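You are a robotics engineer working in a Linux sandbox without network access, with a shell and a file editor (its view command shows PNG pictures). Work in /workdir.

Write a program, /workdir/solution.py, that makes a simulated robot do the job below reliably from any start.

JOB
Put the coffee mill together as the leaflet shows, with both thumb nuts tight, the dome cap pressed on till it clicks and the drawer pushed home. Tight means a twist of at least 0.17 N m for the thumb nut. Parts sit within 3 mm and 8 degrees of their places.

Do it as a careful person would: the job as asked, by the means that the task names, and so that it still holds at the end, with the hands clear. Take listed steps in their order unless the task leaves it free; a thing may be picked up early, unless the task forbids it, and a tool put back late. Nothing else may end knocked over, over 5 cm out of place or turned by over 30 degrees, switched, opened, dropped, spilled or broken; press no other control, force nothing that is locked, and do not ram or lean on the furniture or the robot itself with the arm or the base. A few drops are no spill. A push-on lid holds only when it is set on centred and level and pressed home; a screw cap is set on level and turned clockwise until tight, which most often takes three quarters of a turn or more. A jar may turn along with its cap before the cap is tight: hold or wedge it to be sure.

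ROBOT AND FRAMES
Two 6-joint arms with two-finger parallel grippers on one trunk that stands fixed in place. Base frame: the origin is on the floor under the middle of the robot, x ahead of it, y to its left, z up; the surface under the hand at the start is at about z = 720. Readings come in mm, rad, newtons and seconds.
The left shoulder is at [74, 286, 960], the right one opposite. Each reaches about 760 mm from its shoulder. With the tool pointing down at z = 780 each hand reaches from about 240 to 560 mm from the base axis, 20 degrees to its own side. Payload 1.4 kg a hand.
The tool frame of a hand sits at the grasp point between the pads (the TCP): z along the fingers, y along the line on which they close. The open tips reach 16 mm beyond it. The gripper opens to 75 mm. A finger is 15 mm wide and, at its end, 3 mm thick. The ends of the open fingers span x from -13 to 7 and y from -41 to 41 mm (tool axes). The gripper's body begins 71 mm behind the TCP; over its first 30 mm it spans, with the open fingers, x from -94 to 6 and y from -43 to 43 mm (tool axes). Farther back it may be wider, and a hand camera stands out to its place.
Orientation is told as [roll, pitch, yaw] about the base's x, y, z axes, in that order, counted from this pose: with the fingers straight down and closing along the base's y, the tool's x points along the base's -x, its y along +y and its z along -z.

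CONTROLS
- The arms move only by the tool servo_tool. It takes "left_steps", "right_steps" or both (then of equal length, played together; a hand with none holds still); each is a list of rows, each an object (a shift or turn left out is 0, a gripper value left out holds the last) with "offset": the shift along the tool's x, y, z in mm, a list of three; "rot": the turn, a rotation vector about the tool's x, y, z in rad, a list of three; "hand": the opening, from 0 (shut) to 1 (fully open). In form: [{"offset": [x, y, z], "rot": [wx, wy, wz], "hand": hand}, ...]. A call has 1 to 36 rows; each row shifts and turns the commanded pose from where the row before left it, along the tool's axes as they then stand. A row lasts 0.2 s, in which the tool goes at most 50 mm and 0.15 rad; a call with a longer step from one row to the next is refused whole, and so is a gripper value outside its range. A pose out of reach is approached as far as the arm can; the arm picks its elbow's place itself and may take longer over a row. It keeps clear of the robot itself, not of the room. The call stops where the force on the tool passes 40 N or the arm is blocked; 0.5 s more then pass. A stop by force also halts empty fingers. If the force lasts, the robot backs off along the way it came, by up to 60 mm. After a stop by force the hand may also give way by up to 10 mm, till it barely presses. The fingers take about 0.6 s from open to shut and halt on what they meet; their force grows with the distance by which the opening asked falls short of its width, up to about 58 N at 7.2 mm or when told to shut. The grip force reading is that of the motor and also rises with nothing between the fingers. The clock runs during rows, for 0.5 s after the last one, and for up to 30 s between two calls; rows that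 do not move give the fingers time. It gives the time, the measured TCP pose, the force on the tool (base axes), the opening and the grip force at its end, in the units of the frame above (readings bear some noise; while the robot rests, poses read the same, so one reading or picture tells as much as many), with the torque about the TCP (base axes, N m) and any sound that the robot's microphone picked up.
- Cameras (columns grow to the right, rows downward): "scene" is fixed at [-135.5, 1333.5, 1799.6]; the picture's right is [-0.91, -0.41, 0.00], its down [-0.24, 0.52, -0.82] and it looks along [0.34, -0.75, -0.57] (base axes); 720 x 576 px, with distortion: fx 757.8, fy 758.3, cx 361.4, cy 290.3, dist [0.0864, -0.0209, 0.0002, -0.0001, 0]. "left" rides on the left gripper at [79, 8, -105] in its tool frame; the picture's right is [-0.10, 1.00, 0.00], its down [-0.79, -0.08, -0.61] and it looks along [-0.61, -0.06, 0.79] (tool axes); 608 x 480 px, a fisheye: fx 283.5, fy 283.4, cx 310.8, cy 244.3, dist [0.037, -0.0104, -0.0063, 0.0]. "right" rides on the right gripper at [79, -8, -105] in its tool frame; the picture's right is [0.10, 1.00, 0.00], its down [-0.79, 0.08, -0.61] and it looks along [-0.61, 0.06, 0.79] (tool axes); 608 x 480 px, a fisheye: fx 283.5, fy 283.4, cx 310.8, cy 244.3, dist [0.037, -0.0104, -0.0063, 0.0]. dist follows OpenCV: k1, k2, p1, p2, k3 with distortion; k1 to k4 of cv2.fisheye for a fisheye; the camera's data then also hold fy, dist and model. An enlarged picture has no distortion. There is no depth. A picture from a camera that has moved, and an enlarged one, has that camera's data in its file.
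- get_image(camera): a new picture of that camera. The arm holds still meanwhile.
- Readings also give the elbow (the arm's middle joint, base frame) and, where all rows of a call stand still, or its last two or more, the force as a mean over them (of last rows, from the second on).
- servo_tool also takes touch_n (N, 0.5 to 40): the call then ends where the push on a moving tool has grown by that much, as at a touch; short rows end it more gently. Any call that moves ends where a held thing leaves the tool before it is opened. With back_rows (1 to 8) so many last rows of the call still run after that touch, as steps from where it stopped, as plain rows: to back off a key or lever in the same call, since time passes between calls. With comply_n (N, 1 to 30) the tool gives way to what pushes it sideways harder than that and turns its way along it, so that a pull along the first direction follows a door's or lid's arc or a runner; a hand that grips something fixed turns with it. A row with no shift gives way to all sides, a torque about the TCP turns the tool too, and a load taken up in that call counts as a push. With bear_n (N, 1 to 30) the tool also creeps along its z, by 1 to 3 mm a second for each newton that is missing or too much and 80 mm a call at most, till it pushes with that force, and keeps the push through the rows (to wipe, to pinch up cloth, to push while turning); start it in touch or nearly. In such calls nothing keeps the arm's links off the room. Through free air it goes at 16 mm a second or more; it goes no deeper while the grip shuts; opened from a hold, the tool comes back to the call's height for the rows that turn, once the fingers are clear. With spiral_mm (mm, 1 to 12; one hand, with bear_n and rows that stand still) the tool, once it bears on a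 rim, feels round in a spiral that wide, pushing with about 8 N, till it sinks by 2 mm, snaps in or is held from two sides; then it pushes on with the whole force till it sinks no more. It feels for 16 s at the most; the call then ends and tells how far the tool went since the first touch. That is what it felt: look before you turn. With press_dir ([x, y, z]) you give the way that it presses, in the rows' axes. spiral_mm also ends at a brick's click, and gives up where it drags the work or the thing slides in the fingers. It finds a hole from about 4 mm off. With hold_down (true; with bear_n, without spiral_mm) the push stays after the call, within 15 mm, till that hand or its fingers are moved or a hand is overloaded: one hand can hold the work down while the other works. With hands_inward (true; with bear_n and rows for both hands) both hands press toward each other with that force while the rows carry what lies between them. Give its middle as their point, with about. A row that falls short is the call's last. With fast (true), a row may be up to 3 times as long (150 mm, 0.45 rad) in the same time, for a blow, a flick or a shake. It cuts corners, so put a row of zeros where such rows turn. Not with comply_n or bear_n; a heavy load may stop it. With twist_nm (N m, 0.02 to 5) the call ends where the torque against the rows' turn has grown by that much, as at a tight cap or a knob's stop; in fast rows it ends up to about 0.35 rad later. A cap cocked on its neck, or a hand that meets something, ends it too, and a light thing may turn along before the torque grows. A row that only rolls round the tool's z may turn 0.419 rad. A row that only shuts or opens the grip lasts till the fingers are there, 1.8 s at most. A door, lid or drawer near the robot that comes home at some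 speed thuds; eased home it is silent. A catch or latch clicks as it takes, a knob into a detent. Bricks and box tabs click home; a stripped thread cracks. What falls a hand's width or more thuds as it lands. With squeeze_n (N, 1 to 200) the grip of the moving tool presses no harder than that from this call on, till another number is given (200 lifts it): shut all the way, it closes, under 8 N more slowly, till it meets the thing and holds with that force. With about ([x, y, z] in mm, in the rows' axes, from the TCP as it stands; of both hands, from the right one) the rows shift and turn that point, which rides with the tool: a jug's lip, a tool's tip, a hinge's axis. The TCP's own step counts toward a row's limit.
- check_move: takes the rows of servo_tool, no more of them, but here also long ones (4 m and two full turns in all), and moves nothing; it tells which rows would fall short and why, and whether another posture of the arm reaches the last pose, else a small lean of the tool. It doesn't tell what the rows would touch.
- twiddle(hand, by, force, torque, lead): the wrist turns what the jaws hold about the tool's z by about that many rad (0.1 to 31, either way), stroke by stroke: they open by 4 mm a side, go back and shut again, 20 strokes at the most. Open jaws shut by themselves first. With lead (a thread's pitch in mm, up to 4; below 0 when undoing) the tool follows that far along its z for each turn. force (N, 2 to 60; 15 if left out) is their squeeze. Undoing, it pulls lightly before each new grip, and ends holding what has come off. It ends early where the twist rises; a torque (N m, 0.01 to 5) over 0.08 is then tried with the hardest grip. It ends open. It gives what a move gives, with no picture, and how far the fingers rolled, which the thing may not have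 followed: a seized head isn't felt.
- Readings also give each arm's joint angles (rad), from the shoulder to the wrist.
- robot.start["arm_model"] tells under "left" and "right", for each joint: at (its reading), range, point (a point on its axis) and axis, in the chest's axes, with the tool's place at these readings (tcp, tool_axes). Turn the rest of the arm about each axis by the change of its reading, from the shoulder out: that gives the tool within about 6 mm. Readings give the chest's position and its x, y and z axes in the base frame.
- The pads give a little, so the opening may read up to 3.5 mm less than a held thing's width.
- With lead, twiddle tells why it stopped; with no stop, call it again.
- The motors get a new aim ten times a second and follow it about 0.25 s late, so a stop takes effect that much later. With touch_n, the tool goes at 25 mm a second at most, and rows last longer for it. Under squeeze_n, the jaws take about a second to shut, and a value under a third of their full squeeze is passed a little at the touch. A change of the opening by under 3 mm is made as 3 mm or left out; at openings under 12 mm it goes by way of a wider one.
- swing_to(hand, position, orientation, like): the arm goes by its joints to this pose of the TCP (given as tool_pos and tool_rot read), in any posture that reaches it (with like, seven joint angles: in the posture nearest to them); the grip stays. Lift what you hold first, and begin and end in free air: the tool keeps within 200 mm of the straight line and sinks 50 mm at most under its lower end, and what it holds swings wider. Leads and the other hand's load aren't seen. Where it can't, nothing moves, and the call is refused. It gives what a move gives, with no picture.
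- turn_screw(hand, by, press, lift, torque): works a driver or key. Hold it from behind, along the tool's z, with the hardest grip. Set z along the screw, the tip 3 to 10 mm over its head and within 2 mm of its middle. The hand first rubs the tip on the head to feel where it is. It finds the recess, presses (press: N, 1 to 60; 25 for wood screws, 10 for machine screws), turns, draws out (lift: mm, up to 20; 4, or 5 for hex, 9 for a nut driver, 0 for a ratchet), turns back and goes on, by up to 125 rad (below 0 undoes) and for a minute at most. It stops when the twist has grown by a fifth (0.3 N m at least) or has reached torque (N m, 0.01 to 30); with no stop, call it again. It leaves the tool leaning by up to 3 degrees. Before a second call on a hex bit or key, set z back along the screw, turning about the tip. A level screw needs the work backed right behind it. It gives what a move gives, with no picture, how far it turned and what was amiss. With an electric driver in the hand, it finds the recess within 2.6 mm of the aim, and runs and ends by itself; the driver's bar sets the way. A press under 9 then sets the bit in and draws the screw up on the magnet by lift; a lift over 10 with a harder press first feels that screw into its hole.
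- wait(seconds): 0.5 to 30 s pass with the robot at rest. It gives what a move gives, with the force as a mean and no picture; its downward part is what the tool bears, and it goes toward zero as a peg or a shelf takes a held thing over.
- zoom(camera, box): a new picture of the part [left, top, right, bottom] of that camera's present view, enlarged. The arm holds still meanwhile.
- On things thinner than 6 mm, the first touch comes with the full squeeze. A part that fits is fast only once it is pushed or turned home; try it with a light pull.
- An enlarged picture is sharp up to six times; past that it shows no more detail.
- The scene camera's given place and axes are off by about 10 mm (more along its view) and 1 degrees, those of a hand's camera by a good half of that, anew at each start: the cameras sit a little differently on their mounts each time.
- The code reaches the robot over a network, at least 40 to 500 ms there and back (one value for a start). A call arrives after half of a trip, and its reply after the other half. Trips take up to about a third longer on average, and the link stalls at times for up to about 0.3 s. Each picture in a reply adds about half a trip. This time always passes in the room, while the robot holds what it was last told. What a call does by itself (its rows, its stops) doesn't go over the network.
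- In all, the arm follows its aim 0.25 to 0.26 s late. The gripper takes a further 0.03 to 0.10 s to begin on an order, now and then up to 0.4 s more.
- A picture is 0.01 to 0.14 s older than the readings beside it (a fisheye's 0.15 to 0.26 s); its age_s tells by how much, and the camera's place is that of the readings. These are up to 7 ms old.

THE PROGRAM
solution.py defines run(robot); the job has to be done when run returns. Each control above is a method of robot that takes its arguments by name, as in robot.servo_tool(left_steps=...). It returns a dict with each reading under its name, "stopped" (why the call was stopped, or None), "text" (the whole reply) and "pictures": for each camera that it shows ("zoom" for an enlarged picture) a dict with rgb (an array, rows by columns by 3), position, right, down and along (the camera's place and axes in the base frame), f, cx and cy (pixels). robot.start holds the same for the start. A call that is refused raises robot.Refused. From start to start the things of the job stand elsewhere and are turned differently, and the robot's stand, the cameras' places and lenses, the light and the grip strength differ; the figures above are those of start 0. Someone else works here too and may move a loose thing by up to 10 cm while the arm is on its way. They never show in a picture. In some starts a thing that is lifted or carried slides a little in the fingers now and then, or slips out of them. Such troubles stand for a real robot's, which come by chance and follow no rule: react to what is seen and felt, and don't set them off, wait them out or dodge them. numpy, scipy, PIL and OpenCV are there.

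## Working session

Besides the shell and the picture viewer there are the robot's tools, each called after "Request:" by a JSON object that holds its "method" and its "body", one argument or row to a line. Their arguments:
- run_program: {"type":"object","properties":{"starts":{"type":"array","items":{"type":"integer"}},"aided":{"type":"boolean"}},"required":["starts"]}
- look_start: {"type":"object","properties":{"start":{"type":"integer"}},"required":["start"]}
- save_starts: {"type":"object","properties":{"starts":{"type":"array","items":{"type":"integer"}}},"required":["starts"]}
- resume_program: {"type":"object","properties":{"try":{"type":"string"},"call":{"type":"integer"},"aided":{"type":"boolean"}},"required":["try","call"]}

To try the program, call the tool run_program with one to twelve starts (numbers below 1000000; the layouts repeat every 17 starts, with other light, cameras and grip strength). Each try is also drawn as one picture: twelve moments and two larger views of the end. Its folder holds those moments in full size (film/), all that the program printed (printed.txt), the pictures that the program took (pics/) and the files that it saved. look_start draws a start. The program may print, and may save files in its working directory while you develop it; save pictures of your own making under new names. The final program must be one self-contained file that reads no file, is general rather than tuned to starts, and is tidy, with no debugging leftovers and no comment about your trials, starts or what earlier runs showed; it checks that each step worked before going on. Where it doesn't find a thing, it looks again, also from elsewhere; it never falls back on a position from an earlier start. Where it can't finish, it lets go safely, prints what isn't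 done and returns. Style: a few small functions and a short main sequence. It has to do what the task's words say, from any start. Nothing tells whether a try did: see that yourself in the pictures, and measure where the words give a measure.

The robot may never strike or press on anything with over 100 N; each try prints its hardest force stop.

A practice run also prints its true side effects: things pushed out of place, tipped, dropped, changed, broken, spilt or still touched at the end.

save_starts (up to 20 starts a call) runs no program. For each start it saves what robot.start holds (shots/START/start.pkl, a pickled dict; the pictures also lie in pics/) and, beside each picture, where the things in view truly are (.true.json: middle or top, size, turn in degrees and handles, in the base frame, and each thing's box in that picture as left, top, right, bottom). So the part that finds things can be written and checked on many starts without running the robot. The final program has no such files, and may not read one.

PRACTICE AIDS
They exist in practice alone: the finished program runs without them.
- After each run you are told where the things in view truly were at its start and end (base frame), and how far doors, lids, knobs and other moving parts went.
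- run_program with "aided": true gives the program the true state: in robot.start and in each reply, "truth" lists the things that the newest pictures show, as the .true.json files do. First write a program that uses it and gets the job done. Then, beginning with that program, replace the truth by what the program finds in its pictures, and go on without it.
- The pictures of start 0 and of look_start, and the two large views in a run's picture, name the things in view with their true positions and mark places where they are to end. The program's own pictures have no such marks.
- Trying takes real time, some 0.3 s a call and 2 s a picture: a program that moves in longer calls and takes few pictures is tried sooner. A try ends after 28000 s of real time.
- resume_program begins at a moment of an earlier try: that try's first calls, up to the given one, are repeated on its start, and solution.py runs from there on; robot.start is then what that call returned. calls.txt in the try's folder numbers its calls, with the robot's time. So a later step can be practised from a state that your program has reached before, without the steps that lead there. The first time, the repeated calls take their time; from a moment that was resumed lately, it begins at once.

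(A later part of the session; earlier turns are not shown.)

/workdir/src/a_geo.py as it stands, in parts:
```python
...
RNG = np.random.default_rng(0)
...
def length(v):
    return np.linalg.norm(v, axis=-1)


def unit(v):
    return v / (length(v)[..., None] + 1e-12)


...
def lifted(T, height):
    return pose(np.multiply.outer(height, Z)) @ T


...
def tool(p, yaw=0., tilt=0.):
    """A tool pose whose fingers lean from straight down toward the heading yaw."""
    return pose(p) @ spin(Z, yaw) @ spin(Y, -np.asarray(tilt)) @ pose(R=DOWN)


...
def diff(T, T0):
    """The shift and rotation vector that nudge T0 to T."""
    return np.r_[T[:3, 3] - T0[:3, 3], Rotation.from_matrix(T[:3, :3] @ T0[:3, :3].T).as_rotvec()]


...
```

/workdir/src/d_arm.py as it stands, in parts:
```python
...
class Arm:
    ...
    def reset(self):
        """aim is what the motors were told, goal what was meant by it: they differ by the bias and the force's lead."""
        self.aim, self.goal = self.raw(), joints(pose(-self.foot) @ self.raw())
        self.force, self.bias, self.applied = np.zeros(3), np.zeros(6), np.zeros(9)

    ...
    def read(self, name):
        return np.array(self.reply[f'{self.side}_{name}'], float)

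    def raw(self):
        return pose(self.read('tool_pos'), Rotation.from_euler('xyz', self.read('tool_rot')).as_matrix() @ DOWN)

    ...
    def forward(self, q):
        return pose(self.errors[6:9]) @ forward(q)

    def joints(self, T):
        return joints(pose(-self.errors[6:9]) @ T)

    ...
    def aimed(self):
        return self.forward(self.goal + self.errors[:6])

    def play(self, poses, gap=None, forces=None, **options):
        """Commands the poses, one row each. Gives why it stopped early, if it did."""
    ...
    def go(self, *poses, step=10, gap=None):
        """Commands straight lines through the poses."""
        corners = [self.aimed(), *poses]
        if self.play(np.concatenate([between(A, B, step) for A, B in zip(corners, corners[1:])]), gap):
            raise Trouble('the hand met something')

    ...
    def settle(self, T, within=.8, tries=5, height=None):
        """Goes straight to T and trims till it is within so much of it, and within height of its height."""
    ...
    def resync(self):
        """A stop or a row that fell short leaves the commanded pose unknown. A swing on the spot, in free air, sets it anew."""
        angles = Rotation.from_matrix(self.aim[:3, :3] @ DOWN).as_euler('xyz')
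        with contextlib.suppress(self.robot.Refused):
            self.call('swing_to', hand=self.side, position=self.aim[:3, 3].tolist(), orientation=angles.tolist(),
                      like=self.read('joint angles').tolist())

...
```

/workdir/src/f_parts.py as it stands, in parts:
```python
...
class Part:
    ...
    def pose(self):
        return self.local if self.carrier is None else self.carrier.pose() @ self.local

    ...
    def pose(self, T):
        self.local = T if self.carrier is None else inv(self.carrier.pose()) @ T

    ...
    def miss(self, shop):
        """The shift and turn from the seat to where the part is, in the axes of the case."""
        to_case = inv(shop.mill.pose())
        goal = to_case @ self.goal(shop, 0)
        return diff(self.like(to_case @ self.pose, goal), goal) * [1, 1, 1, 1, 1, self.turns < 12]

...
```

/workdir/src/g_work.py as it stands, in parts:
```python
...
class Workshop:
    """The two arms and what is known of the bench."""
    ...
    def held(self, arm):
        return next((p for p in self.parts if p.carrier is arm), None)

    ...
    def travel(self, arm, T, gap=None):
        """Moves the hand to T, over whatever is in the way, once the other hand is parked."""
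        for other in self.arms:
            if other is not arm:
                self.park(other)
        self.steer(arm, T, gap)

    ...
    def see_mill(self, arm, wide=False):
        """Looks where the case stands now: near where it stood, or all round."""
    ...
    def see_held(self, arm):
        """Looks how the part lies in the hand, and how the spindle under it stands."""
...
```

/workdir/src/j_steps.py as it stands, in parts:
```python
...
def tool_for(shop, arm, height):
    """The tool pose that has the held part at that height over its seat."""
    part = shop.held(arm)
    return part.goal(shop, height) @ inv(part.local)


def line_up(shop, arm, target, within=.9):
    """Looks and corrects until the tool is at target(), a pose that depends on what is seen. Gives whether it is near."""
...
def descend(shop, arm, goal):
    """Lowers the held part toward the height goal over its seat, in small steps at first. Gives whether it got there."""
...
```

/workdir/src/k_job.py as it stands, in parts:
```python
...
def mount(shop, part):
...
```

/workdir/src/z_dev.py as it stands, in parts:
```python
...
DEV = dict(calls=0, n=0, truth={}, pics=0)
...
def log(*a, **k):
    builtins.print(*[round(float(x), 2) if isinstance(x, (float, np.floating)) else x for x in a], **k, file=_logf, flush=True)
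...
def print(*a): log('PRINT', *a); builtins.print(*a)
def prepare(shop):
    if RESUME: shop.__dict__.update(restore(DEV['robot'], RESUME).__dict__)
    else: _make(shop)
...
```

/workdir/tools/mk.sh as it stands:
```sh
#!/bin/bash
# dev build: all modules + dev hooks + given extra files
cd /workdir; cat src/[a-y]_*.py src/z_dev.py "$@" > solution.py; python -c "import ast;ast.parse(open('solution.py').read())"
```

```bash
cd /workdir && grep -v -e creep -e '^|' runs/037_start55/log.txt | grep -A95 'CHECKPOINT 4hopper' | cut -c1-170 | head -c 9000
```

```text
CHECKPOINT 4hopper 401 pics 98 t 626.2 cpu 111.52
PLAN nut right cost 1.84 G [-4.9 -2.8 18.8] tilt 35.99 w 25 place None
 d89 nut 0.86 at [  -2.1 -133.4  -72.7] lean 0 yaw 0 moved [-0.4 -0.8  1.1 -0.1 -0.2  2.6]
 d90 nut 0.88 at [  -2.5 -133.5  -73.1] lean 0 yaw -0 moved [-0.4 -0.  -0.4  0.2 -0.1  2.2]
   off [ 1.4  0.3  1.3 -0.1 -0.1 -0.1]
   gap 23.8
 d91 nut 0.82 at [  -5.  -134.3  -51.8] lean 0 yaw -3 moved [ 0.8 -0.  -0.  -0.1 -0.2 -0.7]
CHECKPOINT nut_held 415 pics 101 t 649.5 cpu 114.81
 d92 mill 0.82 [ 1.3  1.6 -0.4  0.4 -0.4 -0.2]
 d93 nut 0.89 at [ 56.3 -58.6  35.9] lean 1 yaw 14 moved [ 0.  -0.1 -0.  -0.1 -0.1 -0.1]
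 d94 mill 0.81 [ 1.2  1.3 -0.2  0.4 -0.2 -0.1]
   line up [-1.2  0.6 -0.8  0.1 -0.2 -0.1]
 d95 mill 0.81 [ 1.5  0.9 -0.1  0.3 -0.3 -0.1]
   line up [-0.7  0.7 -1.7 -0.1  0.   0. ]
 d96 mill 0.81 [ 1.8  0.6 -0.1  0.4 -0.3 -0.1]
   line up [-0.7  0.6 -2.3 -0.2  0.1  0.1]
   sink [-0.   0.5 15.1  0.2  0.1 -0. ] [-0.3 -0.1  1.3]
   sink [ 2.3  1.7 14.9  0.3 -0.5 -0. ] [1.6 1.  2.1]
   sink [ 2.8  1.9 14.9  0.5 -0.7  0. ] [0.3 0.6 3.2]
   stuck [ 2.8  1.9 14.9  0.5 -0.7  0. ]
   felt [ 1.4  1.3 14.5  0.3 -0.3 -0. ] [-2.7 -0.5  2.3] bias [-2.  -0.5 -3.9]
   sink [ 1.5  1.8 15.5  0.4 -0.4 -0. ] [ 1.7 -0.8  2.1]
   sink [ 2.   0.9 15.2  0.5 -0.5 -0. ] [6.5 1.7 3.5]
 d97 mill 0.81 [ 1.8  0.1 -0.5  0.3 -0.3 -0.2]
 d98 nut 0.88 at [ 55.9 -52.2  19.3] lean 1 yaw 14 moved [-0.1 -0.1  0.1 -0.1  0.1 -1.1]
   stuck [ 1.7  2.  15.3  0.3 -0.4  0. ]
   felt [ 1.4  0.2 15.6  0.5 -0.3 -0. ] [7.5 1.5 3.3] bias [-3.  -0.5 -3.9]
   sink [ 0.7  2.8 15.1  0.5 -0.4 -0. ] [-3.6 -1.7  1.4]
   sink [ 1.1  2.1 15.2  0.5 -0.3 -0. ] [-0.2 -0.3  2.9]
 d99 mill 0.80 [ 1.4  0.6 -0.6  0.2 -0.3 -0.1]
 d100 nut 0.88 at [ 55.6 -52.7  19.3] lean 1 yaw 14 moved [ 0.   0.   0.  -0.   0.1 -0.9]
   stuck [ 1.4  1.5 15.3  0.5 -0.3 -0. ]
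   felt [ 0.1  0.7 14.7  0.   0.1  0. ] [0.5 0.9 3.8] bias [-3.1 -1.  -3.9]
   sink [ 0.7  1.8 15.8  0.4 -0.2  0. ] [4.  1.1 2.5]
   sink [ 0.9  1.5 15.5  0.5 -0.3 -0. ] [ 1.9 -0.1  2.9]
 d101 mill 0.80 [ 1.3  0.8 -0.5  0.3 -0.2 -0.2]
 d102 nut 0.88 at [ 55.2 -52.8  19.3] lean 1 yaw 14 moved [-0.  -0.   0.  -0.1  0.  -1. ]
   stuck [ 1.1  1.3 15.3  0.3 -0.2  0. ]
   felt [ 0.2  0.6 14.6  0.  -0.1  0. ] [ 1.1 -0.2  4. ] bias [-3.3 -1.5 -3.9]
   sink [ 1.5 -0.7 15.3  0.4 -0.4  0. ] [-7.4 -1.4  0. ]
   sink [ 1.   1.  14.9  0.3 -0.5 -0. ] [-7.9 -3.   1.8]
 d103 mill 0.81 [ 1.5  0.7 -0.6  0.3 -0.3 -0.3]
 d104 nut 0.88 at [ 55.  -53.   19.3] lean 1 yaw 14 moved [ 0.   0.  -0.  -0.   0.1 -1. ]
   stuck [ 0.9  1.1 15.3  0.3 -0.4 -0. ]
 d105 mill 0.82 [ 2.2  0.7  0.3  0.4 -0.4 -0.4]
 d106 nut 0.88 at [ 52.1 -54.1  26.7] lean 0 yaw 15 moved [ 0.  -0.  -0.  -0.  -0.  -0.4]
 d107 mill 0.81 [ 2.1  0.2 -0.   0.4 -0.3 -0.3]
   line up [-0.4  0.6  0.8  0.2 -0.1 -0.1]
   sink [-0.   0.2 15.8  0.2 -0.3 -0. ] [5.1 1.7 0.4]
   sink [ 1.1  0.6 15.   0.1 -0.4 -0. ] [-1.2  0.1  1.9]
   sink [ 2.2  1.1 15.2  0.3 -0.6 -0. ] [2.1 0.3 1.1]
   stuck [ 2.2  1.1 15.2  0.3 -0.6 -0. ]
   felt [ 1.8  0.5 14.7  0.1 -0.4 -0. ] [1.4 1.1 3.4] bias [-1.3 -1.2 -4. ]
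   sink [ 2.1  0.8 14.7  0.1 -0.5 -0. ] [-3.3 -1.2  0.5]
   sink [ 2.2  0.6 14.6  0.1 -0.5 -0. ] [-3.3 -0.3  1.9]
   sink [ 3.5  1.  15.3  0.3 -0.9 -0. ] [7.  2.5 3.5]
 d108 mill 0.80 [ 1.8  0.  -0.6  0.3 -0.3 -0.2]
 d109 nut 0.87 at [ 57.6 -52.3  19.3] lean 1 yaw 14 moved [-0.1 -0.1  0.  -0.1  0.2 -0.9]
   stuck [ 3.4  1.8 15.3  0.4 -0.7 -0. ]
   felt [ 1.7  0.3 15.6  0.3 -0.3 -0. ] [7.5 1.8 3.7] bias [-2.5 -1.3 -4. ]
   sink [ 1.7  1.6 15.8  0.3 -0.4 -0. ] [ 1.6 -0.1  0.6]
   sink [ 1.7  1.6 15.3  0.3 -0.4 -0. ] [ 1.8 -0.2  3. ]
 d110 mill 0.80 [ 1.4  0.5 -0.7  0.1 -0.2 -0.2]
 d111 nut 0.88 at [ 56.2 -53.2  19.2] lean 1 yaw 14 moved [ 0.   0.  -0.  -0.1  0.1 -1.1]
   stuck [ 2.   1.  15.2  0.4 -0.3 -0. ]
   felt [ 0.5  0.3 14.7  0.1 -0.1 -0. ] [1.6 0.9 3. ] bias [-2.9 -1.5 -4. ]
   sink [ 1.6 -0.9 14.9  0.2 -0.3 -0. ] [-9.7 -2.5  0.5]
   sink [ 1.2  0.9 15.5  0.3 -0.4 -0. ] [0.6 0.2 1.4]
 d112 mill 0.80 [ 1.4  0.8 -0.7  0.3 -0.3 -0.1]
 d113 nut 0.89 at [ 55.4 -53.7  19.2] lean 1 yaw 14 moved [-0.  -0.   0.  -0.1  0.1 -1. ]
   stuck [ 1.2  0.5 15.2  0.1 -0.3  0. ]
   felt [ 0.2  0.  14.5 -0.1  0.  -0. ] [-2.   0.3  3.5] bias [-3.  -1.6 -4. ]
   sink [ 1.3  0.  15.8  0.3 -0.3 -0. ] [0.9 0.  0.5]
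   sink [ 1.2  0.4 15.2  0.3 -0.3  0. ] [ 0.9 -0.2  3.1]
 d114 mill 0.80 [ 1.6  0.6 -0.7  0.3 -0.3 -0.2]
 d115 nut 0.89 at [ 55.3 -53.6  19.3] lean 1 yaw 14 moved [-0.  -0.   0.  -0.1  0.1 -1. ]
   stuck [ 1.2  0.6 15.3  0.1 -0.3  0. ]
 d116 mill 0.83 [ 2.   0.3  0.3  0.4 -0.4 -0.4]
 d117 nut 0.89 at [ 53.  -54.2  29.4] lean 0 yaw 14 moved [ 0.1  0.1 -0.1  0.1  0.1 -1.3]
 d118 mill 0.81 [ 1.5  0.6 -0.1  0.4 -0.3 -0.3]
   line up [ 2.7  0.5  6.1  0.  -0.6 -0. ]
 d119 mill 0.80 [ 1.7  0.8 -0.   0.3 -0.3 -0.2]
   line up [-0.1 -0.5 -1.  -0.1 -0.1 -0.1]
   sink [ 0.9 -0.4 16.6  0.  -0.3 -0. ] [0.2 0.5 0.1]
   sink [ 2.6 -0.4 14.4  0.2 -0.6 -0. ] [-5.5 -1.7  0.2]
   sink [ 2.4  1.  14.8  0.2 -0.7  0. ] [-1.6 -1.   3.2]
   stuck [ 2.4  1.  14.8  0.2 -0.7  0. ]
   felt [-0.6 -0.5 14.6 -0.2  0.1  0. ] [ 0.8 -0.4  3.5] bias [-0.8  1.  -1.2]
   sink [ 1.5  0.8 14.3  0.3 -0.2 -0. ] [-6.9 -2.6 -0.4]
   sink [ 1.7  0.9 14.7  0.3 -0.3 -0. ] [-1.  -0.5  0.4]
 d120 mill 0.79 [ 1.7  0.7 -0.6  0.3 -0.3 -0.2]
 d121 nut 0.88 at [ 55.8 -53.3  19.3] lean 1 yaw 14 moved [-0.1 -0.2  0.1 -0.2  0.1 -1. ]
   stuck [ 1.6  0.8 15.3  0.1 -0.2 -0. ]
   felt [ 0.3  0.5 14.9  0.1 -0.   0. ] [-1.5  0.3  3.2] bias [-1.   0.7 -1.2]
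   sink [ 1.5 -0.5 15.5  0.4 -0.2 -0. ] [-5.6 -2.2  1.5]
   sink [ 1.6  2.7 15.9  0.5 -0.6 -0. ] [6.7 0.9 2.5]
```

```bash
cd /workdir; python -c "
import json,glob
d=json.load(open(glob.glob('shots/0/pics/*scene*.true.json')[0]))
print(str(d)[:700])"
```

```text
(no output)
```

```bash
cd /workdir
cat > tools/exp38.py <<'E'

def rub(shop, arm, force, amp, width, period=6):
    part = shop.held(arm)
    height, centre, rows = part.miss(shop)[2], part.pose[:3, 3], np.arange(1, 73)
    T, along = tool_for(shop, arm, height), unit((centre - arm.errors[6:9]) * [1, 1, 0])
    r, sweep = np.sin(rows * 2 * np.pi / period) * amp, np.interp(rows, [0, 18, 54, 72], [0, width, -width, 0])
    poses = pose(np.outer(r, along) + np.outer(sweep, np.cross(Z, along))) @ T
    arm.force = (part.weight - force) * Z
    arm.go(T); hs = []
    for some in np.split(poses, 4):
        arm.go(*some); hs.append(part.miss(shop)[2] - height)
        if hs[-1] < -2.5: break
    return hs
def peck(shop, arm, n, step, drag):
    part = shop.held(arm)
    height, centre = part.miss(shop)[2], part.pose[:3, 3]
    along = unit((centre - arm.errors[6:9]) * [1, 1, 0]); across = np.cross(Z, along)
    arm.force = part.weight * Z; hs = []
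    for k in range(n):
        if drag:
            T = pose(step * ((k + 1) // 2) * (-1) ** k * across) @ tool_for(shop, arm, height)
            poses = pose(np.outer([0, -2, -3, -3, -1, 1, 3, 4, 2, 0, -2, -4, -2, 0], along) * drag + np.outer([5, 5, 2, -1, -3, -3, -3, -3, -4, -4, -4, -4, -5, -6], Z)) @ T
        else:
            T = pose(step * np.sqrt(k) * (np.cos(2.4 * k) * along + np.sin(2.4 * k) * across)) @ tool_for(shop, arm, height)
            poses = lifted(T, np.array([4, 6, 5, 2, -1, -4, -7]))
        arm.go(*poses); hs.append(part.miss(shop)[2] - height)
        if hs[-1] < -2.5: break
    return hs
STRATS = {'r2_4': lambda s, a: rub(s, a, 2, 3.9, 3), 'r1_4': lambda s, a: rub(s, a, 1, 3.9, 3), 'r.3_4': lambda s, a: rub(s, a, .3, 3.9, 3),
          'r1_7': lambda s, a: rub(s, a, 1, 7, 3), 'peck': lambda s, a: peck(s, a, 9, .8, 0), 'drag': lambda s, a: peck(s, a, 5, 1., 1)}
class Done(Exception): pass
END = 1900
_lower = lower_in
def lower_in(shop, arm):
    part = shop.held(arm)
    if part is not DEV.get('subject'): return _lower(shop, arm)
    goal = dict(nut=10, collar=17, cap=4)[part.name]
    shop.travel(arm, tool_for(shop, arm, part.halts[0] + 8)); names = []
    while DEV['t'] < END:
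        DEV['keep'] = False
        shop.see_mill(arm); shop.see_held(arm)
        arm.settle(tool_for(shop, arm, part.halts[0]), 1, height=2.5)
        if not line_up(shop, arm, lambda: tool_for(shop, arm, part.halts[0])): log('EXP noline')
        elif descend(shop, arm, goal - 1) or part.miss(shop)[2] < goal + 1.5: log('EXP', part.name, 'direct', 1)
        else:
            log('EXP', part.name, 'direct', 0, part.miss(shop)[:3])
            for rnd in range(3):
                names = names or list(RNG.permutation(list(STRATS))); name = names.pop(); t = DEV['t']
                hs = STRATS[name](shop, arm)
                ok = part.miss(shop)[2] < goal + 1.5
                if not ok: ok = descend(shop, arm, goal - 1) or part.miss(shop)[2] < goal + 1.5
                log('EXP', part.name, name, int(ok), 'round', rnd, 't', DEV['t'] - t, np.array(hs), 'bias', arm.bias[:3])
                if ok: break
        arm.force = part.weight * Z
        arm.go(lifted(arm.pose(), 6), tool_for(shop, arm, part.halts[0] + 6), step=5)
    raise Done
def stretch(shop, arm):
    shop.travel(arm, tool(arm.errors[6:9] + [400, 0, 0], 0, .6))
    q0 = arm.joints(arm.aimed())
    for e in (.7, .55, .44, .35, .27, .2, .12):
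        q = q0 + 0; q[2] = e + arm.errors[2]; q[1] = 1.25 - e / 2; q[3] = q0[1] + q0[2] + q0[3] - q[1] - q[2]
        T = arm.forward(q); res = []
        for A in (T, lifted(T, 10), T, pose([-3, 0, 0]) @ T, T, pose([-40, 0, 0]) @ T, T):
            try: arm.go(A, step=10); res.append(round(float(length(arm.read('wrist_force')))))
            except Trouble: res.append('STOP'); break
        log('STRETCH', arm.side, e, 'now', joints(pose(-arm.foot) @ arm.raw())[2], res)
        if 'STOP' in res: break
    A = pose([-60, 0, 0]) @ arm.raw(); arm.aim = A; arm.resync(); log('STRETCH swing', diff(arm.raw(), A)[:3], arm.reply['stopped']); arm.reset()
def main(robot):
    for slot in range(12):
        try: os.close(os.open(f'/tmp/slot_{slot}', os.O_CREAT | os.O_EXCL)); break
        except OSError: pass
    shop = Workshop(robot); prepare(shop)
    for arm in shop.arms:
        try: stretch(shop, arm)
        except Trouble as t: log('STRETCH trouble', t)
    k = [5, 5, 5, 6, 6, 7, 7, 7, 7, 9, 9, 9][slot]; DEV['subject'] = shop.parts[k]; log('SLOT', slot, k)
    try:
        for part in shop.parts[1:5] * (k > 6) + [shop.parts[k]]: mount(shop, part)
    except Done: pass
E
rm -f /tmp/slot_*; tools/mk.sh tools/exp38.py
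```

```text
(no output)
```

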